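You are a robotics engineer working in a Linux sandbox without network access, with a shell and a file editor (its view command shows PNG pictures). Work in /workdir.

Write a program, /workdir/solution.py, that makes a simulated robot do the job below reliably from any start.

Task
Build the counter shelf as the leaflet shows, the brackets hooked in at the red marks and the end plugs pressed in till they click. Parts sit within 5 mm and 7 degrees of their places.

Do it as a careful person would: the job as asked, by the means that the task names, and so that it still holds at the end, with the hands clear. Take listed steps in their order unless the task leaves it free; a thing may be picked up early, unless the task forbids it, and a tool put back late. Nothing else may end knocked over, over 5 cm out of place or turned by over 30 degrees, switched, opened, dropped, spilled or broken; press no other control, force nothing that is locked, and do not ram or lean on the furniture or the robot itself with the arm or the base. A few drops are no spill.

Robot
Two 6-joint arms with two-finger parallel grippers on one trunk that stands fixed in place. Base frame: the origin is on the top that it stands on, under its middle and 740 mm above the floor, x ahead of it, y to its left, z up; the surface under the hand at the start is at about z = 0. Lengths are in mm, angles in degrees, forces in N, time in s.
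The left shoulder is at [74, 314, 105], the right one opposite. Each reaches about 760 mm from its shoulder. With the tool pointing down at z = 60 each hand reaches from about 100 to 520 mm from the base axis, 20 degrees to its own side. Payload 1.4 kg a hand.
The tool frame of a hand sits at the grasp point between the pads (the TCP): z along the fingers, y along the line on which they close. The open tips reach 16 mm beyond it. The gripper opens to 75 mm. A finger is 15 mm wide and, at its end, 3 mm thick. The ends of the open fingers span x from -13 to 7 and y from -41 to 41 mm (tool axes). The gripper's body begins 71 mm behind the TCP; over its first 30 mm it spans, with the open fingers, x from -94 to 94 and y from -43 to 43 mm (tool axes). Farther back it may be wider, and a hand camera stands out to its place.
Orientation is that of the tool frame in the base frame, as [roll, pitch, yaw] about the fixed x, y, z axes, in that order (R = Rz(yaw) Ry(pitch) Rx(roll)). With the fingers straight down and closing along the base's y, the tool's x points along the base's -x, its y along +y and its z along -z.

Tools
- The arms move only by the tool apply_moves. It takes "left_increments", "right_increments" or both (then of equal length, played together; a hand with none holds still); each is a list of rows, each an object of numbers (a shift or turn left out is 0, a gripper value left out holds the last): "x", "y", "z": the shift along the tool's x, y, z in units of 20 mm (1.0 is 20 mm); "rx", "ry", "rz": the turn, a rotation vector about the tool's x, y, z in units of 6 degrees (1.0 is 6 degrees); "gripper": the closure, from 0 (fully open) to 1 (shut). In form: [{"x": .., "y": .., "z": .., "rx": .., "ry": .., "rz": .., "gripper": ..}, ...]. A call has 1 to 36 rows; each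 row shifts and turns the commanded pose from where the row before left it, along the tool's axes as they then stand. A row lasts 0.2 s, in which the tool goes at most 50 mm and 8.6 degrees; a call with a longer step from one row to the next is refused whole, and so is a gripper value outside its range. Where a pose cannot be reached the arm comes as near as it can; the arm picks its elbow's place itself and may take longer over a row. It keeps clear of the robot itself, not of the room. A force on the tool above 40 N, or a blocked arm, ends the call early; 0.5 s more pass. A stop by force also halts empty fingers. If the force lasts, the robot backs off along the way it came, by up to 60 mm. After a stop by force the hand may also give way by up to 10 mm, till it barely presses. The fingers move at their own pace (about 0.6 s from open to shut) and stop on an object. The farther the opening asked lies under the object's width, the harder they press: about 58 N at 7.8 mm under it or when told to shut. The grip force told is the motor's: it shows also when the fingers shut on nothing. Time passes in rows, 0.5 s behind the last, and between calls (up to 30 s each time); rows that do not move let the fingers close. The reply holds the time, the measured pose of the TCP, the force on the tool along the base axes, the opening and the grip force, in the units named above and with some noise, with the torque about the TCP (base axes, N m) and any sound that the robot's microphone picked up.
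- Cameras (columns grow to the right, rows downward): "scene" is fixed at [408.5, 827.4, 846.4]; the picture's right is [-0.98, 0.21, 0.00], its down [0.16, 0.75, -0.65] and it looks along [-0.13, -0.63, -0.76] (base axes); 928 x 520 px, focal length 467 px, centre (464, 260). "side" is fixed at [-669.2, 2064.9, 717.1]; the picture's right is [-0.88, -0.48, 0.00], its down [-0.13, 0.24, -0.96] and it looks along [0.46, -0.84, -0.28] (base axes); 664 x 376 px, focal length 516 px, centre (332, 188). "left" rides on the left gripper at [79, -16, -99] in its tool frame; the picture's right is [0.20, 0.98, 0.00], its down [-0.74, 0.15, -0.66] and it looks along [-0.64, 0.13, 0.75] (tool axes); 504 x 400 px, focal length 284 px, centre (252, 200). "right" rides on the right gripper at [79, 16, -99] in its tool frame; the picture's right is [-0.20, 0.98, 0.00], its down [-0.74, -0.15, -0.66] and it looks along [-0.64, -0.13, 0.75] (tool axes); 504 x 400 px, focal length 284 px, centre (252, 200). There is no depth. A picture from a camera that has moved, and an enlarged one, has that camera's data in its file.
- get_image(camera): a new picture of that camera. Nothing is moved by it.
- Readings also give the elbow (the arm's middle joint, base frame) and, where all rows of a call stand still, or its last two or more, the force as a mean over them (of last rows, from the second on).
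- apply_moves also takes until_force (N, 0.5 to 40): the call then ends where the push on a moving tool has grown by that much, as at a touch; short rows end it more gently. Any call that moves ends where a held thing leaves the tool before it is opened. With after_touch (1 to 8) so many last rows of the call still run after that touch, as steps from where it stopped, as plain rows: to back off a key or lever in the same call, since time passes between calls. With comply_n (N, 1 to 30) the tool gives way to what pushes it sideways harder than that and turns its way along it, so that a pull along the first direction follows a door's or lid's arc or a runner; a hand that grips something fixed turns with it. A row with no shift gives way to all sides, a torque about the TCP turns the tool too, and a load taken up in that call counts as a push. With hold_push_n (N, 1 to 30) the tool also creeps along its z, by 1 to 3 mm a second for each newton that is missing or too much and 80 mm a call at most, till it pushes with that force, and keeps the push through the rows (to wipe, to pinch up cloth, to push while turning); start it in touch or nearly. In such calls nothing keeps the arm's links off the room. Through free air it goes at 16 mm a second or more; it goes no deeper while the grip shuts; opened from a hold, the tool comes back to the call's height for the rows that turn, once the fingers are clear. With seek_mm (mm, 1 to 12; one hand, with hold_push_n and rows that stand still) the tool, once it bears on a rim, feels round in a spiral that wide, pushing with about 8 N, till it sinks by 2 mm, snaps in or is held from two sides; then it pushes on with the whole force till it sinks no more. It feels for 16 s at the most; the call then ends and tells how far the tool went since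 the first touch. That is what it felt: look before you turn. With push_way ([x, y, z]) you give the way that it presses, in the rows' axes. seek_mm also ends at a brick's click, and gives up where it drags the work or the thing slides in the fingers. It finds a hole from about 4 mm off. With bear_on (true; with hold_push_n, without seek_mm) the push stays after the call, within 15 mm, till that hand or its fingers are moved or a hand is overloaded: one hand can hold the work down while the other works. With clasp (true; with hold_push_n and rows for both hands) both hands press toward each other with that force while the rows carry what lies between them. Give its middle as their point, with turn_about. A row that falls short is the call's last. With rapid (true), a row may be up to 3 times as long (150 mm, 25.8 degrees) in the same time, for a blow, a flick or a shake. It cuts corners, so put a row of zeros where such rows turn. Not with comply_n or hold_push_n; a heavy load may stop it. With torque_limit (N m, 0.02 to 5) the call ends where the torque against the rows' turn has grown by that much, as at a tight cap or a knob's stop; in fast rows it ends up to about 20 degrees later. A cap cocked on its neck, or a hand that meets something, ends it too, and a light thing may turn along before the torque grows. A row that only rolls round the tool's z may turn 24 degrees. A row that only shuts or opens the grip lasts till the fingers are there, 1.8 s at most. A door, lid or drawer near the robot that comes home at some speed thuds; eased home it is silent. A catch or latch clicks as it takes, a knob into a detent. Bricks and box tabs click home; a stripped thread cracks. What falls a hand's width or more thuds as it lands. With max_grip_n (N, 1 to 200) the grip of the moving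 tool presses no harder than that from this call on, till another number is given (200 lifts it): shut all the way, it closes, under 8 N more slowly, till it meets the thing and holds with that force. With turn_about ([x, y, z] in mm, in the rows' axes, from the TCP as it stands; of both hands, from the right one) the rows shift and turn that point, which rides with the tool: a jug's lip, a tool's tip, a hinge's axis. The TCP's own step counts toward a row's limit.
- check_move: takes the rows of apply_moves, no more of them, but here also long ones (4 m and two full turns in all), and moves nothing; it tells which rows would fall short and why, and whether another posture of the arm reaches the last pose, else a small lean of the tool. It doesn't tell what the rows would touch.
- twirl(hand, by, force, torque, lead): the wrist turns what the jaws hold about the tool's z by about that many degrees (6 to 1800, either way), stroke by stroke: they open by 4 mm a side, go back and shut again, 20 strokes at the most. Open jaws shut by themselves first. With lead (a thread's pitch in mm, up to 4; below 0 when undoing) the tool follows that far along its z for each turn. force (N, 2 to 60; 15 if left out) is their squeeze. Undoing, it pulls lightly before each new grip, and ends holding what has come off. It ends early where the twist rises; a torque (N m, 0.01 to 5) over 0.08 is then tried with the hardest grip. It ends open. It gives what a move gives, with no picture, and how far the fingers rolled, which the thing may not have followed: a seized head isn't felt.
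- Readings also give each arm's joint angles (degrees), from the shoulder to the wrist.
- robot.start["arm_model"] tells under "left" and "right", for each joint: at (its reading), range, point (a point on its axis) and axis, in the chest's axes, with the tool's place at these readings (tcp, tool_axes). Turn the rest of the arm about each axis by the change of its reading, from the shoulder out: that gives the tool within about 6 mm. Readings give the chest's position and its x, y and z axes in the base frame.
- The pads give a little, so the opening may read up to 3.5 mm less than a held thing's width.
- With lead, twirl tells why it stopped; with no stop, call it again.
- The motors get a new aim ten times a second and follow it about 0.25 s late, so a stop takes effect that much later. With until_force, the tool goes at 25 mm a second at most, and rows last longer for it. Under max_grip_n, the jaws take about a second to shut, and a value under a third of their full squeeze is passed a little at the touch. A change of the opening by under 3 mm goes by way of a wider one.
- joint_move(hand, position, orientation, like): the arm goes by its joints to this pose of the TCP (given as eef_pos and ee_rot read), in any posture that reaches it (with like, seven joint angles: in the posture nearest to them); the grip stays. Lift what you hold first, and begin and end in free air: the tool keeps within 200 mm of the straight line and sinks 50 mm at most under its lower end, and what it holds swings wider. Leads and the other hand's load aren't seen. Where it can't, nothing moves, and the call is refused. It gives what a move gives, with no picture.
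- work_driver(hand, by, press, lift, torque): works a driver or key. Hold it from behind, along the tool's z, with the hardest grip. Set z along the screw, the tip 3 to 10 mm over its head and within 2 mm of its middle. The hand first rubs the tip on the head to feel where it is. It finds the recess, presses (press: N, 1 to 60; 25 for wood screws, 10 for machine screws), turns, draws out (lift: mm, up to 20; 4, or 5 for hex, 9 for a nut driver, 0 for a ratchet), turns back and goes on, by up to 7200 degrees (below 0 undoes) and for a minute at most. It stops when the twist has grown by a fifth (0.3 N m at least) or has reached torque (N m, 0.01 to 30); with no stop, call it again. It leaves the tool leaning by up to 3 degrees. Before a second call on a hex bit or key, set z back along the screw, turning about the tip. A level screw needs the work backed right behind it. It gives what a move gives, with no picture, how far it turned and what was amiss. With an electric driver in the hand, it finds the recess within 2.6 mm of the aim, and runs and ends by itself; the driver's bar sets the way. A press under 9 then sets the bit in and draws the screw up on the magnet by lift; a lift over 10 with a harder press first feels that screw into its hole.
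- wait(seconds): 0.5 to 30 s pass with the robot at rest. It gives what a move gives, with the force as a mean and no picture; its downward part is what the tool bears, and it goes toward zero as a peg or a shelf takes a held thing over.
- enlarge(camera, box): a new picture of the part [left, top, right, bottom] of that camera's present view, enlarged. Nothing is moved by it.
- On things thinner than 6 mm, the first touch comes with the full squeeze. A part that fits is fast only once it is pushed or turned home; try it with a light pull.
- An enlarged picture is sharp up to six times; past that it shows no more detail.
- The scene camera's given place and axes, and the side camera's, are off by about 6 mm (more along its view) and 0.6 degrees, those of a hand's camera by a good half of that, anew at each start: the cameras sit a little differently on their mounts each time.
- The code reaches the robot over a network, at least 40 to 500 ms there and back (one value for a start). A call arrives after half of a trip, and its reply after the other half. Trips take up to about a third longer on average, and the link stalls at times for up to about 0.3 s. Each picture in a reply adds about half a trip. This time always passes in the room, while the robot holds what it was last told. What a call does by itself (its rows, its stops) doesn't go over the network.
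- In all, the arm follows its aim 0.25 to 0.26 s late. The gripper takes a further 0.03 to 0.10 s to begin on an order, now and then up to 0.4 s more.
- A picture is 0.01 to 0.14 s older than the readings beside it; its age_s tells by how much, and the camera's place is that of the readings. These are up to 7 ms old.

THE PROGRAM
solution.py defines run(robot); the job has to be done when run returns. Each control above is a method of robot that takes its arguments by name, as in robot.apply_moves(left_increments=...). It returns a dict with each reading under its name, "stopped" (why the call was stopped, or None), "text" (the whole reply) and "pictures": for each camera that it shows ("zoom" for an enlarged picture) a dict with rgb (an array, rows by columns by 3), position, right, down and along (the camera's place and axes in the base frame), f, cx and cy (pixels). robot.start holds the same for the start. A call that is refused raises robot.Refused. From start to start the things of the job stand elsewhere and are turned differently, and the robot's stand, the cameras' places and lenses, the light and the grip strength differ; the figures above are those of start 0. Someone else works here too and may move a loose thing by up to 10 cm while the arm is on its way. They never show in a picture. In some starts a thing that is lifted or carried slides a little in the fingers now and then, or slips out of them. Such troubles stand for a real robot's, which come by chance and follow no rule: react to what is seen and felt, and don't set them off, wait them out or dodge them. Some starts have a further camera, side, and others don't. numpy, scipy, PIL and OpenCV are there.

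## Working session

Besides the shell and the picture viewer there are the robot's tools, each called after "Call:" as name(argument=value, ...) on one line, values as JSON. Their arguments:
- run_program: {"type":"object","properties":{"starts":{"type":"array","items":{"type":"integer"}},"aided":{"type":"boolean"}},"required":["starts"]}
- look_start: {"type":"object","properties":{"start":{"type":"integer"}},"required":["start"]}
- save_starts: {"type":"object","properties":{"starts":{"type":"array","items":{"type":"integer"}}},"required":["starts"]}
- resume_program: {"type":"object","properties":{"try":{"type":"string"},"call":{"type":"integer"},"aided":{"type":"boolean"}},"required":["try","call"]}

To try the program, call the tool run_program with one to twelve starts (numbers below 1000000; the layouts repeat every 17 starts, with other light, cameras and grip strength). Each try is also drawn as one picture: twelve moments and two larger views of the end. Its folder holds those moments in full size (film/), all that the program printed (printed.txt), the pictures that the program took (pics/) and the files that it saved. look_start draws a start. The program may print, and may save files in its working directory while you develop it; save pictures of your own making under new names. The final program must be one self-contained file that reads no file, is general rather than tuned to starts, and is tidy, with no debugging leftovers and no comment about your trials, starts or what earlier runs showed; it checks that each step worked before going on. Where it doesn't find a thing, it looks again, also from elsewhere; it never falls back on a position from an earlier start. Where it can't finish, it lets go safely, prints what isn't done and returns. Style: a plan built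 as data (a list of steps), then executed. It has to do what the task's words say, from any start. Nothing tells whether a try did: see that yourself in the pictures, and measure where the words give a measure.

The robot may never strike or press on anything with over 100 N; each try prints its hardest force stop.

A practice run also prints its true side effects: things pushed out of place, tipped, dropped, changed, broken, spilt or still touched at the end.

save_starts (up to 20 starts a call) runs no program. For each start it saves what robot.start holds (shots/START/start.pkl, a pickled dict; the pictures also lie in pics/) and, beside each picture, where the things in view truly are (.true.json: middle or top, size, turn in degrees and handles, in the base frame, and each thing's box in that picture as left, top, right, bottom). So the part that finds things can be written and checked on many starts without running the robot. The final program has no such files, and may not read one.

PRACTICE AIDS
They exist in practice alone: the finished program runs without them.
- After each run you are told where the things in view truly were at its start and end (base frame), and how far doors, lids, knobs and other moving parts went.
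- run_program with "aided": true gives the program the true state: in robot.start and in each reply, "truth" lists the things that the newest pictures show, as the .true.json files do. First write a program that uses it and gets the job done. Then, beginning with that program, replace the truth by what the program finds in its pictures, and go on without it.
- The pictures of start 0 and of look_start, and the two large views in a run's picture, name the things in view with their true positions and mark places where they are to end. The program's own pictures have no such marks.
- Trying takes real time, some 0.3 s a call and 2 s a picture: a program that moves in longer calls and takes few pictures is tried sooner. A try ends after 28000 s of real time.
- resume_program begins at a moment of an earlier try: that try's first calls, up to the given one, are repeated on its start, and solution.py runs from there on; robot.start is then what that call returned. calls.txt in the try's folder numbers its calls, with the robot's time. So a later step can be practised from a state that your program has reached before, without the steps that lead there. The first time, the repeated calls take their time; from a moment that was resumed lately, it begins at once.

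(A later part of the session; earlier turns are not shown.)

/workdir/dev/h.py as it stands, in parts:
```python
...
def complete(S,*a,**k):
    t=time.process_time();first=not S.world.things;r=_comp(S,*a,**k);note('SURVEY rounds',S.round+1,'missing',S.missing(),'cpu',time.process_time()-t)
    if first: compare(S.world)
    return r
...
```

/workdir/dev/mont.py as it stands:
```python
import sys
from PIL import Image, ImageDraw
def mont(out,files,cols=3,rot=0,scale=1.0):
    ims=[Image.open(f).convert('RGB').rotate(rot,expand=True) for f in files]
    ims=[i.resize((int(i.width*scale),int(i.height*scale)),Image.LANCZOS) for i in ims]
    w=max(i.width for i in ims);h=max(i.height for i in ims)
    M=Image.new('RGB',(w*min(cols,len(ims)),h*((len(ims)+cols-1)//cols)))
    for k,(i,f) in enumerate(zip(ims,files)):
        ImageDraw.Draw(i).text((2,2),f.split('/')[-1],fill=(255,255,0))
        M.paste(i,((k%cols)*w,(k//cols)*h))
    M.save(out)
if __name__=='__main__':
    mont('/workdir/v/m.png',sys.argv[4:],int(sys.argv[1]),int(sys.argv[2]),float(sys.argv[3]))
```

View /workdir/v/m.png

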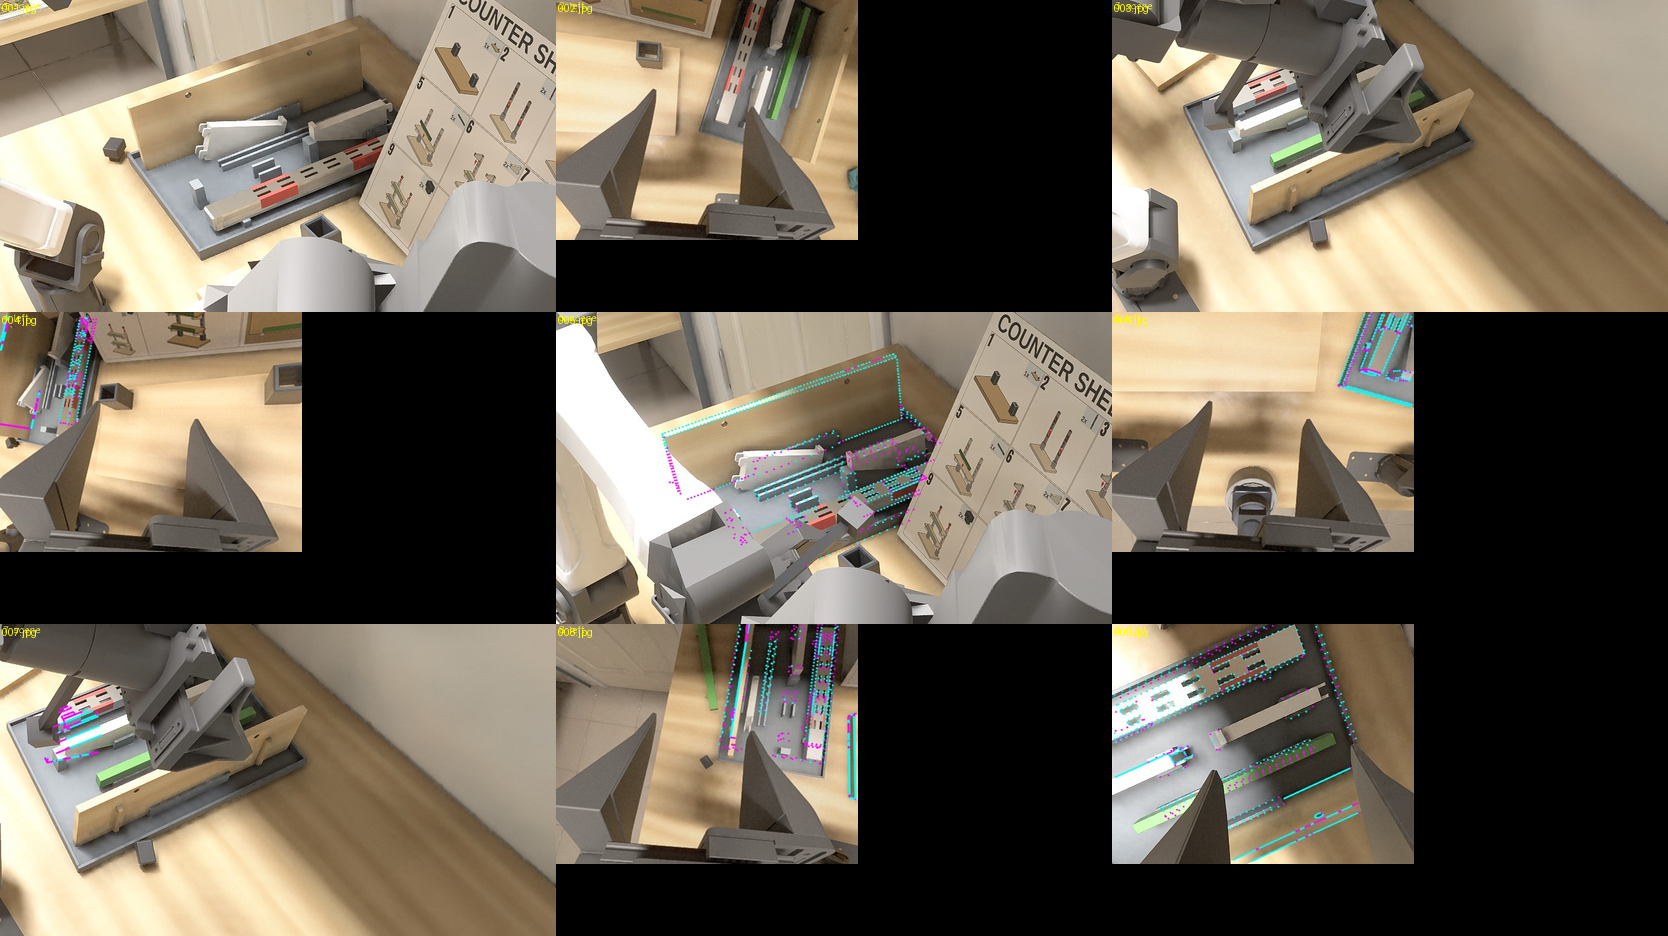

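```bash
cd /workdir; for f in runs/02[6-9]_*/log.txt runs/03*/log.txt; do r=$(basename $(dirname $f)); s=$(grep -m1 "SURVEY" $f | cut -c1-60 | sed 's/SURVEY rounds//;s/cpu.*//'); c=$(grep -m1 COMPARE $f | tr ' ' '\n' | grep "^lef\|^rig\|^pli" | tr '\n' ' '); b=$(grep -m1 COMPARE $f | tr ' ' '\n' | grep "^rai\|^bra\|^plu" | awk -F'[a-z/]+' '$2>22||$3>8' | tr '\n' ' '); echo "$r $s $c | $b"; done; ls runs/032_start25/pics | head -12; cat runs/032_start25/pics/$(ls runs/032_start25/pics | grep json | sed -n 5p); du -sh runs; df -h . | tail -1
```

```text
026_start27   116 c49  7 missing []   | 
026_start34   142 c59  10 missing ['plug']  rig13/0 lef8/0 pli13/1  | 
026_start36   119 c47  7 missing []  lef6/1 rig3/0 pli4/0  | 
026_start37   113 c45  6 missing []  lef2/0 rig7/1 pli3/0  | plu9/10 
026_start38    79 c33  4 missing []  rig5/1 lef5/1 pli3/1  | 
026_start40   196 c65  10 missing []  lef7/1 rig3/0 pli2/0  | bra7/67 
026_start41   197 c70  10 missing ['plug']  rig16/1 lef2/1 pli14/1  | rai20/9 
028_start7   | 
029_start7   | 
030_start102    78 c37  5 missing []  lef5/0 rig4/0 pli4/1  | 
030_start105    92 c47  5 missing []  lef6/0 rig7/0 pli9/0  | 
030_start106    98 c44  5 missing []  rig5/0 lef4/1 pli4/0  | 
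030_start110    77 c38  4 missing []  rig3/1 lef4/1 pli4/0  | 
030_start113   110 c52  5 missing []  lef2/1 rig7/1 pli4/1  | rai7/178 
030_start114   106 c47  5 missing []  lef3/0 rig6/0 pli4/0  | 
030_start116   111 c51  5 missing []  lef4/1 rig2/0 pli3/0  | plu901/75 
031_start0    69 c30  4 missing []  lef7/1 rig4/0 pli5/1  | plu8/10 
031_start1   110 c46  5 missing []  lef1/0 rig2/0 pli1/0  | bra2/66 
031_start14    86 c37  4 missing []  rig8/0 lef2/1 pli5/0  | rai6/9 plu908/73 
031_start2   122 c47  5 missing []  lef5/0 rig6/1 pli4/0  | plu5/12 
031_start4    84 c39  4 missing []  lef6/1 rig8/0 pli7/0  | 
031_start5   229 c70  10 missing ['bracket']  lef9/0 rig1/0 pli8/0  | rai45/1 
031_start6   190 c71  8 missing []  lef19/1 rig4/0 pli3/0  | bra91/168 
031_start7   119 c53  5 missing []  rig4/1 lef7/1 pli5/1  | 
031_start9    87 c38  4 missing []  rig2/1 lef2/0 pli2/0  | 
032_start17    81 c38  4 missing []  rig6/1 lef6/0 pli6/0  | rai27/98 
032_start19   175 c66  7 missing []  rig2/0 lef3/1 pli1/0  | 
032_start20   311 c86  10 missing []  lef23/0 rig13/1 pli8/1  | rai48/3 plu25/2 
032_start21   233 c67  10 missing ['plug']  lef17/0 rig4/1 pli19/0  | 
032_start22   137 c52  5 missing []  lef5/1 rig3/0 pli4/0  | bra2/65 
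032_start23   126 c44  5 missing []  rig4/0 lef3/0 pli3/0  | bra3/66 
032_start25   238 c88  10 missing ['plug']  lef21/0 rig6/0 pli8/0  | 
032_start26   184 c69  8 missing []  rig3/0 lef5/1 pli2/0  | 
032_start31    97 c40  4 missing []  lef4/0 rig8/0 pli5/0  | plu903/73 
000_left.json
000_left.png
000_right.json
000_right.png
000_scene.json
000_scene.png
000_side.json
000_side.png
003_zoom.json
003_zoom.png
010_zoom.json
010_zoom.png
{"position": [214.3, 414.7, 260.6], "right": [-0.2263, 0.9741, -0.0081], "down": [0.7402, 0.1774, 0.6485], "along": [0.6331, 0.1408, -0.7612], "f": 520.6, "cx": 257.5, "cy": 207.3, "age_s": 0.019}13G	runs
/dev/vda        252G   16G   66G  19% /
```

```bash
cd /workdir; cat src/e_arm.py; cat src/k_plan.py
```

```text
# ---------------------------------------------------------------------------
# The arms: kinematics and bulk
# ---------------------------------------------------------------------------

LOW = np.array([-145, -80, 24, -87, -87, -117.0])
HIGH = np.array([145, 110, 168, 87, 87, 117.0])
JOINT_AXES = (2, 1, 1, 1, 2, 0)
LINKS = [np.eye(4), shift(20), shift(z=264) @ turn(y=-90), shift(245, 0, 60), shift(74), np.eye(4)]
TOOL = turn(y=90) @ shift(44, 0, 166.3)
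WEIGHTS = [(1, (0, 0, 132), 13.7), (2, (120, 0, 55), 9.8), (3, (45, 0, 20), 4.4), (4, (10, 0, 0), 3.9), (6, (-35, 0, -110), 7.4)]
FLEX = np.array([0, 0.05, 0.06, 0.44, 0.66, 0])                 # degrees per N m, not read by the motors
BACKLASH = np.array([0.2, 0.08, 0.02, 0.07, 0.11, 0.08])        # degrees
FRICTION = np.array([0.45, 0.6, 0.4, 1.2, 1.2, 1.1])            # degrees by which a joint trails its aim
DRAG = np.array([0, 0.11, 0.13, 0, 0, 0])                       # more of it, per N m that the joint bears
DROOP = np.array([0, 0.05, 0.02, 0.2, 0, 0])                    # degrees per N m by which a motor rests below its aim
GIVE = np.degrees(1 / np.array([80, 80, 80, 10, 10, 10.0]))     # degrees per N m by which a motor yields
GROUP = 10


def link_frames(q):
    """The frames of the six links and of the tool, from the shoulder (postures x 7 x 4 x 4)."""
    q = np.radians(np.reshape(q, (-1, 6)))
    frames, T = np.empty((len(q), 7, 4, 4)), np.eye(4)
    for k, axis in enumerate(JOINT_AXES):
        R, i, j = np.tile(np.eye(4), (len(q), 1, 1)), (axis + 1) % 3, (axis + 2) % 3
        R[:, i, i] = R[:, j, j] = np.cos(q[:, k])
        R[:, j, i], R[:, i, j] = np.sin(q[:, k]), -np.sin(q[:, k])
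        frames[:, k] = T = T @ LINKS[k] @ R
    frames[:, 6] = T @ TOOL
    return frames


def tool_pose(q):
    return link_frames(q)[:, 6].reshape(*np.shape(q)[:-1], 4, 4)


def joints(T):
    """The joint angles for tool poses; NaN where a pose is out of reach."""
    x, y, z = (T[..., :3, k] for k in range(3))
    wrist = T[..., :3, 3] - 166.3 * z - 44 * x
    base = np.arctan2(wrist[..., 1], wrist[..., 0])
    out = np.stack([np.cos(base), np.sin(base), 0 * base], -1)
    left = np.cross((0, 0, 1), out)
    yaw = np.arcsin(np.clip((z * left).sum(-1), -1, 1))
    pitch = np.arctan2(-z[..., 2], (z * out).sum(-1))
    roll = np.arctan2((x * left).sum(-1), (y * left).sum(-1))
    radius = np.hypot(wrist[..., 0], wrist[..., 1])
    u, w = radius - 20 - 74 * np.cos(pitch), wrist[..., 2] + 74 * np.sin(pitch)
    forearm = np.hypot(245, 60)
    cosine = (u * u + w * w - 264 ** 2 - forearm ** 2) / (2 * 264 * forearm)
    bend = np.arccos(np.where((abs(cosine) < 1) & (radius > 90), cosine, np.nan))
    shoulder = np.arctan2(u, w) - np.arctan2(forearm * np.sin(bend), 264 + forearm * np.cos(bend))
    elbow = bend + np.arctan2(60, 245)
    return wrap(np.degrees(np.stack([base, shoulder, elbow, pitch + np.pi / 2 - shoulder - elbow, yaw, roll], -1)))


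def leeway(q):
    """How far the joints are from their nearest limit."""
    return np.nan_to_num(np.minimum(q - LOW, HIGH - q).min(-1), nan=-99)


def joint_screws(frames):
    """The screw of a degree of each joint (6 x 6)."""
    axes = frames[range(6), :3, JOINT_AXES]
    return np.vstack([np.radians(np.cross(frames[:6, :3, 3], axes)).T, axes.T])


def torques(frames, point, force):
    """The joint torques (N m) of a force (N) at a point."""
    return np.asarray(force) @ sway(np.array([point]))[0] @ joint_screws(frames) * (0.18 / np.pi)


def gravity(frames):
    """The joint torques of the arm's own weight."""
    return sum(torques(frames, apply(frames[link], point), (0, 0, -weight)) * (np.arange(6) <= link)
               for link, point, weight in WEIGHTS)


def friction(q):
    """By how much each joint trails its aim in a posture."""
    return FRICTION + DRAG * abs(gravity(link_frames(q)[0]))


class Linkage(Body):
    """The joints of an arm. Its six freedoms are the errors of their angles."""

    def __init__(self, base, links):
        super().__init__("joints", parent=base)
        self.links, self.angles, self.errors = links, np.zeros(6), np.array([-0.1, 0.2, 0, 0, 1.0, 0.1])

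    @property
    def setting(self):
        return self.errors

    def displace(self, setting, twist):
        self.errors = setting + twist
        self.frames = link_frames(self.angles + self.errors)[0]
        self.local = self.frames[6]
        for link, T in zip(self.links, self.frames):
            link.local = T

    def screws(self):
        return joint_screws(self.parent.pose @ self.frames)


def rods(side):
    """The arm's bulk: (link, one end, other end, radius); link 6 is the tool."""
    return [(0, (0, 0, -70), (10, 0, 0), 46), (1, (0, 0, 0), (0, 0, 264), 44), (2, (0, 0, 0), (55, 0, 55), 50),
            (2, (45, 0, 58), (245, 0, 60), 38), (3, (0, 0, 0), (70, 0, 35), 38), (4, (0, 0, 0), (30, 0, 0), 33),
            (6, (-44, 0, -115), (-44, 0, -165), 31), (6, (-82, 0, -90), (-82, 0, -100), 15),
            (6, (-5, -8 * side, -121), (70, -18 * side, -121), 11), (6, (85, -18 * side, -107), (89, -18 * side, -111), 18)]


def rod_piece(a, b, radius):
    a, b = np.array(a, float), np.array(b, float)
    T = frame(a, b - a, (0.01, 1, 0.02))
    ends = (-0.8 * radius, norm(b - a) + 0.8 * radius)
    return apply(T, np.vstack([ring(0, 0, z, 1.04 * radius) for z in ends])), GREY, 0


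def finger_shape(s, levels, creased=True):
    """The finger on the side s of the tool's y, from (range of x, thickness, z); its pad lies at y = 0."""
    levels = [(x, (0, thickness * s), z) for x, thickness, z in levels]
    return Shape([(layers(a, b), GREY, 0) for a, b in zip(levels, levels[1:])], creased=creased)


FINGERS = {s: finger_shape(s, [((-7, 7), 3.2, 16), ((-29, 8), 7, -13), ((-45, 8), 15, -32), ((-66, 8), 20, -43),
                               ((-94, 8), 23, -49), ((-94, 8), 26, -68)]) for s in (-1, 1)}
TIPS = {s: finger_shape(s, [((-6.2, 5.7), 2.5, 14.3), ((-28, 7.5), 6.3, -14.3), ((-39.1, 7.1), 14, -32)], False)
        for s in (-1, 1)}
PALM = Shape([(box((-95, 10), 43, (-90, -63)), GREY, 0)])
FEET = Shape([(box((18, 102), (y - 106, y + 106), (0, 62)), GREY, 0) for y in (-300, 300)])    # the robot keeps its hands out


def thinned(points, spacing):
    """Some of the points, about this far apart; the first ones are preferred."""
    kept, distance = [], np.full(len(points), np.inf)
    while distance.max() > 0.7 * spacing:
        kept.append(points[distance.argmax()])
        distance = np.minimum(distance, norm(points - kept[-1]))
    return np.array(kept)


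def grouped(balls):
    """Balls (x, y, z, radius) in groups of near neighbours (groups x GROUP x 4)."""
    if len(balls) <= GROUP:
        return balls[None, np.arange(GROUP) % len(balls)]
    balls = balls[np.argsort(balls[:, np.ptp(balls[:, :3], axis=0).argmax()])]
    half = GROUP * int(np.ceil(len(balls) / GROUP / 2))
    return np.vstack([grouped(balls[:half]), grouped(balls[half:])])


@functools.cache
def shell(shape):
    """Groups of points all over a shape."""
    points = thinned(np.vstack([shape.corners, shape.point, shape.skin]), np.clip(shape.radius / 6, 6, 18))
    return grouped(np.column_stack([points, np.zeros(len(points))]))


def moved(T, balls):
    """Balls under poses (poses x ... x 4)."""
    T = np.reshape(T, (-1, 4, 4))
    centres = (balls[..., :3].reshape(-1, 3) @ T[:, :3, :3].transpose(0, 2, 1) + T[:, None, :3, 3])
    centres = centres.reshape(len(T), *balls.shape[:-1], 3)
    return np.concatenate([centres, np.broadcast_to(balls[..., 3:], (*centres.shape[:-1], 1))], -1)


def clearance(groups, frames, planes, enough=25.0):
    """For each pose, how far groups of balls that ride on it stay from the solids, up to enough."""
    frames = np.reshape(frames, (-1, 4, 4))
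    if len(frames) > 600:
        return np.concatenate([clearance(groups, part, planes, enough) for part in np.array_split(frames, len(frames) // 300)])
    result = np.full(len(frames), float(enough))
    centres = (groups[..., :3].min(1) + groups[..., :3].max(1)) / 2
    radii = (norm(groups[..., :3] - centres[:, None]) + groups[..., 3]).max(1)
    middle = centres.mean(0)
    reach = (norm(centres - middle) + radii).max() + enough
    places = frames[:, :3, :3] @ middle + frames[:, :3, 3]
    which, piece = np.nonzero((places @ planes[:, :, :3].transpose(1, 2, 0) + planes[:, :, 3].T[:, None]).max(0) < reach)
    local = (planes[piece] @ frames[which]).transpose(1, 0, 2).astype(np.float32)
    pair, group = np.nonzero((local[..., :3] @ centres.T.astype(np.float32) + local[..., 3:]).max(0) < radii + enough)
    near, balls = local.transpose(1, 0, 2)[pair], groups[group].astype(np.float32)
    distance = (near[..., :3] @ balls[..., :3].transpose(0, 2, 1) + near[..., 3:]).max(1) - balls[..., 3]
    np.minimum.at(result, which[pair], distance.min(1, initial=enough))
    return result


# ---------------------------------------------------------------------------
# The plan
# ---------------------------------------------------------------------------

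def in_the_way(world, part):
    """Whether a long part lies so close to another loose one that it had better go first."""
    others = [b for b in world.things if b.name in ("bracket", "board", "rail") and b.name != part.name and not world.is_built(b)]
    return part.name in ("board", "rail") and bool(others) and clearance(shell(part.shape), part.pose, solids(others), 30.0)[0] < 26


def choose(world, step, place, built):
    """The best trip to a place for any of the loose parts."""
    world.set_wall()
    parts = [b for b in world.find(step.kind) if b not in built.values()]
    parts = sorted([b for b in parts if world.holder(b)] or parts, key=lambda b: norm(b.middle - place[:3, 3]) - 1000 * in_the_way(world, b))
    best = Trip(np.inf, np.inf, parts[RANDOM.integers(len(parts))])
    for margin in (11, 5, 0):
        if best.cost > ASIDE - 2:
            world.set_guard(margin)
            for part in parts:
                if best.cost > 1:
                    trip = Journey(world, part, place).best()
                    note(part.middle, trip.cost, trip.taking, [leg.arm.name for leg in trip.legs])
                    best = min(best, trip._replace(cost=trip.cost - 1.5 * in_the_way(world, part)), key=lambda t: t.cost)
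    return best


def fetch(world, trip):
    """Gets a part into the hand that is to fit it, and gives whether it lies there as planned.

    A part that is hard to take is first drawn into the open, and one that can't be brought to its place is set aside.
    """
    part = trip.part
    drawing = trip.taking > 1.9 + 0.25 * world.setbacks and flat_side(part) and Drags(world, part).best(trip.taking - 0.7)
    if drawing:
        drag(part, *drawing)
    if drawing or not trip.legs:
        raise Lost(part)
    for leg in trip.legs:
        world.mishaps.append(leg)
        planned = take(leg, part)
        world.mishaps.pop()
        if not planned:
            return False
    if trip.place is None:
        set_aside(leg.arm)
        raise Lost(part)
    return True


def fit_part(world, step, built):
    """Brings a part to its place and puts it in, unless one sits there already."""
    supports = [built[name] for name in step.on]
    place = site(step, supports)
    for part in world.find(step.kind):
        if not world.holder(part) and is_seated(part, place):
            world.belief.attach(part, bearer(supports))
            built[step.name] = part
            return
    trip = choose(world, step, place, built)
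    if not fetch(world, trip):
        return
    leg = trip.legs[-1]
    world.mishaps.append(leg)
    fitting = Fitting(leg.arm, step, supports, trip.place)
    fitting.run()
    built[step.name] = trip.part
    if step.kind == "plug" and not any(fitting.press() for _ in range(3)):
        print(f"The {step.name} is in, but no click was heard.")
    for arm in (leg.arm.other, leg.arm):
        park(arm)


# on: the steps whose parts bear this one; offset: its place from them; spots: what to watch, from its place
Step = collections.namedtuple("Step", "name action kind on offset spots", defaults=[(), None, None])
FOOT, HOOKS, STEM = grid(0, 0, 56), grid(0, -5, -15), grid(0, 0, 5)
ENDS, PEGS = grid((-SOCKET_X, SOCKET_X), -10, 5), grid((-PEG_X, PEG_X), 0, 4)
PLAN = [
    Step("plinth", set_plinth, "plinth"),
    Step("left upright", fit_part, "upright", ["plinth"], (-SOCKET_X, SOCKET_Y, PLINTH_TOP), FOOT),
    Step("right upright", fit_part, "upright", ["plinth"], (SOCKET_X, SOCKET_Y, PLINTH_TOP), FOOT),
    Step("lower left bracket", fit_part, "bracket", ["left upright"], (0, -10, 102), HOOKS),
    Step("lower right bracket", fit_part, "bracket", ["right upright"], (0, -10, 102), HOOKS),
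    Step("lower board", fit_part, "board", ["lower left bracket", "lower right bracket"], (0, -50, 0), ENDS),
    Step("lower rail", fit_part, "rail", ["lower board"], (0, HOLE_Y, BOARD), PEGS),
    Step("upper left bracket", fit_part, "bracket", ["left upright"], (0, -10, 230), HOOKS),
    Step("upper right bracket", fit_part, "bracket", ["right upright"], (0, -10, 230), HOOKS),
    Step("upper board", fit_part, "board", ["upper left bracket", "upper right bracket"], (0, -50, 0), ENDS),
    Step("upper rail", fit_part, "rail", ["upper board"], (0, HOLE_Y, BOARD), PEGS),
    Step("left plug", fit_part, "plug", ["left upright"], (0, 0, 280), STEM),
    Step("right plug", fit_part, "plug", ["right upright"], (0, 0, 280), STEM),
]
ATTEMPTS, SETBACKS = 30, 14


def get_ready(world):
    """Lifts the hands clear, and finds how their cameras sit."""
    for arm in world.arms:
        world.play({arm: arm.paced([arm.q, arm.posture(shift(z=45) @ arm.hand.pose)])})
        found = world.find_fingers(arm)
        park(arm)
        arm.realign()
        if not found:
            world.find_fingers(arm)


def recover(world, lost=(), clear=()):
    """After a mishap: puts down held parts of the kinds to clear and takes free hands away. Gives the parts to seek."""
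    lost = list(lost)

    def attempt(action, *arguments):
        try:
            action(*arguments)
        except Failed:
            pass
        except Lost as loss:
            lost.extend(loss.args)

    attempt(lambda: world.call("wait", seconds=0.5))
    for arm in world.arms:
        if arm.held and arm.held.name in clear:
            lost.append(arm.held)
            attempt(set_aside, arm)
    for arm in world.arms:
        if arm.shut and not arm.held:
            attempt(let_go, arm)
    lost = [b for b in world.things if b in lost and not world.holder(b) and not world.is_built(b)]
    for arm in world.arms * 2:
        if not arm.held:
            attempt(park, arm)
    fixtures = [b for b in world.things if b.name in FIXTURES[:3] and b not in lost]
    for eye in (world, *world.arms):
        attempt(world.look, eye, fixtures)
    for part in lost:
        if part in world.things:
            world.remove(part)
    world.lost += lost
    return lost


def do_step(world, step, built):
    """Tries a step till it is done. Gives whether it is."""
    lost, world.setbacks, world.mishaps = [], 0, []
    for attempt in range(ATTEMPTS):
        note("=====", step.name, attempt)
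        try:
            if lost or all(b in built.values() for b in world.find(step.kind)):
                Survey(world).complete()
                lost = []
                for arm in world.arms:
                    park(arm)
            if all(b in built.values() for b in world.find(step.kind)):
                raise Failed(f"no {step.kind} is to be seen")
            step.action(world, step, built)
        except (Failed, Lost) as failure:
            note("FAILED", failure)
            world.setbacks += 1
            lost = recover(world, failure.args if isinstance(failure, Lost) else (), ("upright", "rail", "plug") * (world.setbacks % 4 == 0))
        if step.name in built or world.setbacks == SETBACKS:
            break
    return step.name in built


def run(robot):
    world, built = World(robot), {}
    try:
        get_ready(world)
        all(do_step(world, step, built) for step in PLAN)
    except Failed as failure:
        print("Stopped:", failure)
    finally:
        recover(world, clear=PARTS)
        undone = [step.name for step in PLAN if step.name not in built]
        print("Not done: " + ", ".join(undone) + "." if undone else "The shelf is built.")
```

```bash
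cd /workdir; for r in 032_start21 032_start20 031_start6 031_start5 026_start41 026_start34; do echo "== $r"; grep "pic\|tray \|leaflet" runs/$r/log.txt | head -14 | cut -c7-110; done
```

```text
== 032_start21
c15   pic1 scene 0.0s 
c15 tray left tray [376.1 501.0 20.5] -89.66 0.18 [0.5 1.0 0.8 1.0 0.7 1.0]
c15 tray right tray [455.3 -55.7 20.5] -53.23 0.02 [0.3 0.0 0.0 0.0 0.0 0.0]
c15 tray right tray [179.2 -208.5 20.5] -66.56 0.01 [0.0 0.0 0.0 0.0 0.0 0.0]
c18   pic2 right 0.0s 
c18 tray right tray [382.1 -185.9 20.5] -89.03 0.22 [0.5 1.0 0.8 1.0 0.8 1.0]
c18 leaflet [507.8 152.1 132.5] -89.69 0.52 1
c19   pic3 scene 0.1s lef0.6 upr0.8 boa0.7
c22   pic4 left 0.2s rig0.6 upr0.8
c23   pic5 scene 0.3s 
c26   pic6 right 0.2s rig0.5 upr0.8 boa0.8
c26 leaflet [507.0 150.5 132.5] -89.62 0.59 2
c27   pic7 scene 0.1s lef0.6 upr0.8 boa0.7
c30   pic8 right 0.4s rig0.5 upr0.8 boa0.7 bra0.8 bra0.7
== 032_start20
c17   pic1 scene 0.0s 
c17 tray left tray [385.4 349.7 20.5] -89.27 0.22 [0.6 1.0 0.8 1.0 0.8 1.0]
c17 tray right tray [310.1 -221.8 20.5] -85.85 0.03 [0.2 0.0 0.0 0.0 0.0 0.0]
c17 tray right tray [562.4 -227.7 20.5] -113.30 0.02 [0.3 0.0 0.0 0.0 0.0 0.0]
c20   pic2 left 0.0s 
c20 tray right tray [394.6 -312.7 20.5] -89.12 0.11 [0.6 1.0 0.7 1.0 0.9 1.0]
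c20 leaflet [520.6 8.8 132.5] -88.26 0.68 2
c21   pic3 scene 0.1s lef0.6 upr0.9 boa0.7
c24   pic4 right 0.3s rig0.5 upr0.7 boa0.9
c25   pic5 scene 0.1s lef0.6 upr0.8 boa0.7 rig0.6
c28   pic6 left 0.1s 
c28 leaflet [515.4 5.0 132.6] -88.59 0.66 2
c29   pic7 scene 0.2s 
c33   pic8 right 0.4s rig0.7 upr0.7 boa0.9 pli0.7 bra0.7
== 031_start6
c17   pic1 scene 0.0s 
c17 tray left tray [382.6 376.9 20.5] -90.74 0.18 [0.7 1.0 0.9 1.0 0.7 1.0]
c17 tray right tray [592.2 -94.9 20.5] -96.09 0.03 [0.3 0.0 0.0 0.0 0.0 0.0]
c17 tray right tray [654.8 8.6 20.5] -68.00 0.03 [0.1 0.0 0.1 0.0 0.0 0.0]
c20   pic2 right 0.1s 
c20 tray right tray [385.5 -260.4 20.5] -88.55 0.18 [0.6 1.0 0.7 1.0 0.7 1.0]
c20 leaflet [514.4 48.3 132.5] -89.83 0.78 2
c21   pic3 scene 0.1s lef0.7 upr0.9 boa0.8
c24   pic4 right 0.3s rig0.8 upr0.9
c25   pic5 scene 0.1s lef0.7 upr0.9 boa0.7
c28   pic6 right 0.3s rig0.6 upr0.7 boa0.9
c28 leaflet [512.5 45.1 132.5] -89.82 0.80 3
c29   pic7 scene 0.3s 
c32   pic8 left 0.4s rig0.7 upr0.8 boa0.9 bra0.7 bra0.7
== 031_start5
c17   pic1 scene 0.0s 
c17 tray left tray [373.8 399.8 20.5] -91.15 0.10 [0.5 1.0 0.8 1.0 0.8 1.0]
c17 tray right tray [515.8 -46.1 20.5] -58.06 0.03 [0.1 0.0 0.2 0.0 0.0 0.0]
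c17 tray right tray [340.8 -43.3 20.5] -72.65 0.02 [0.1 0.0 0.0 0.0 0.0 0.0]
c20   pic2 left 0.0s 
c20 tray right tray [377.8 -272.6 20.5] -91.53 0.08 [0.6 1.0 0.7 1.0 0.8 1.0]
c20 leaflet [511.4 65.4 132.5] -89.77 0.61 2
c21   pic3 scene 0.3s 
c24   pic4 left 0.3s rig0.6 upr0.6 boa0.8
c25   pic5 scene 0.3s 
c28   pic6 left 0.4s lef0.4 upr0.7 boa0.6
c28 leaflet [517.5 69.9 132.3] -90.13 0.75 4
c29   pic7 scene 0.2s lef0.6 upr0.8 boa0.9 rai1.0 bra0.7
c32   pic8 right 0.3s lef0.6 upr0.8 rig0.7 upr0.6
== 026_start41
c17   pic1 scene 0.0s 
c17 tray left tray [580.7 138.0 20.5] -102.00 0.04 [0.2 0.0 0.1 0.0 0.0 0.0]
c17 tray left tray [402.6 203.0 20.5] -118.69 0.03 [0.3 0.0 0.2 0.0 0.0 0.0]
c17 tray right tray [389.8 -284.9 20.5] -90.00 0.09 [0.6 1.0 0.8 1.0 0.9 1.0]
c20   pic2 left 0.0s 
c20 tray left tray [374.1 417.2 20.5] -89.05 0.15 [0.6 1.0 0.9 1.0 1.0 1.0]
c20 leaflet [516.6 65.8 132.8] -90.33 0.63 2
c21   pic3 scene 0.1s rig0.6 upr0.8 boa0.9
c24   pic4 right 0.4s rig0.6 upr0.5 lef0.5 upr0.8 boa0.7
c25   pic5 scene 0.3s 
c29   pic6 left 0.3s lef0.5 upr0.5 boa0.8
c29 leaflet [511.2 61.8 132.8] -90.58 0.42 2
c30   pic7 scene 0.1s rig0.7 upr0.5 boa0.9
c33   pic8 right 0.3s 
== 026_start34
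c15   pic1 scene 0.0s 
c15 tray left tray [512.0 430.3 20.5] -99.01 0.03 [0.2 0.0 0.1 0.0 0.0 0.0]
c15 tray left tray [366.3 455.3 20.5] -93.29 0.03 [0.6 1.0 0.3 0.0 0.0 0.0]
c15 tray right tray [377.5 -166.9 20.5] -89.89 0.11 [0.5 1.0 0.6 1.0 0.5 1.0]
c18   pic2 left 0.0s 
c18 tray left tray [379.5 524.5 20.5] -84.41 0.10 [0.7 1.0 0.8 1.0 0.7 1.0]
c18 leaflet [517.8 173.6 132.6] -89.87 0.60 2
c19   pic3 scene 0.1s rig0.5 upr0.7 boa1.0
c22   pic4 right 0.3s rig0.5 upr0.8 boa0.8
c23   pic5 scene 0.3s 
c26   pic6 right 0.3s rig0.6 upr0.8 boa0.7
c26 leaflet [520.1 165.8 132.6] -89.45 0.43 2
c27   pic7 scene 0.1s 
c30   pic8 left 0.3s lef0.6 upr0.8 boa0.8
```

```bash
cd /workdir; R=runs; python3 dev/mont.py 4 0 0.5 $R/032_start21/o/00{3,4,5,6}.jpg $R/032_start20/o/00{3,4,5,6}.jpg $R/031_start6/o/00{3,5,7,8}.jpg $R/031_start5/o/00{3,4,5,6}.jpg
```

```text
(no output)
```

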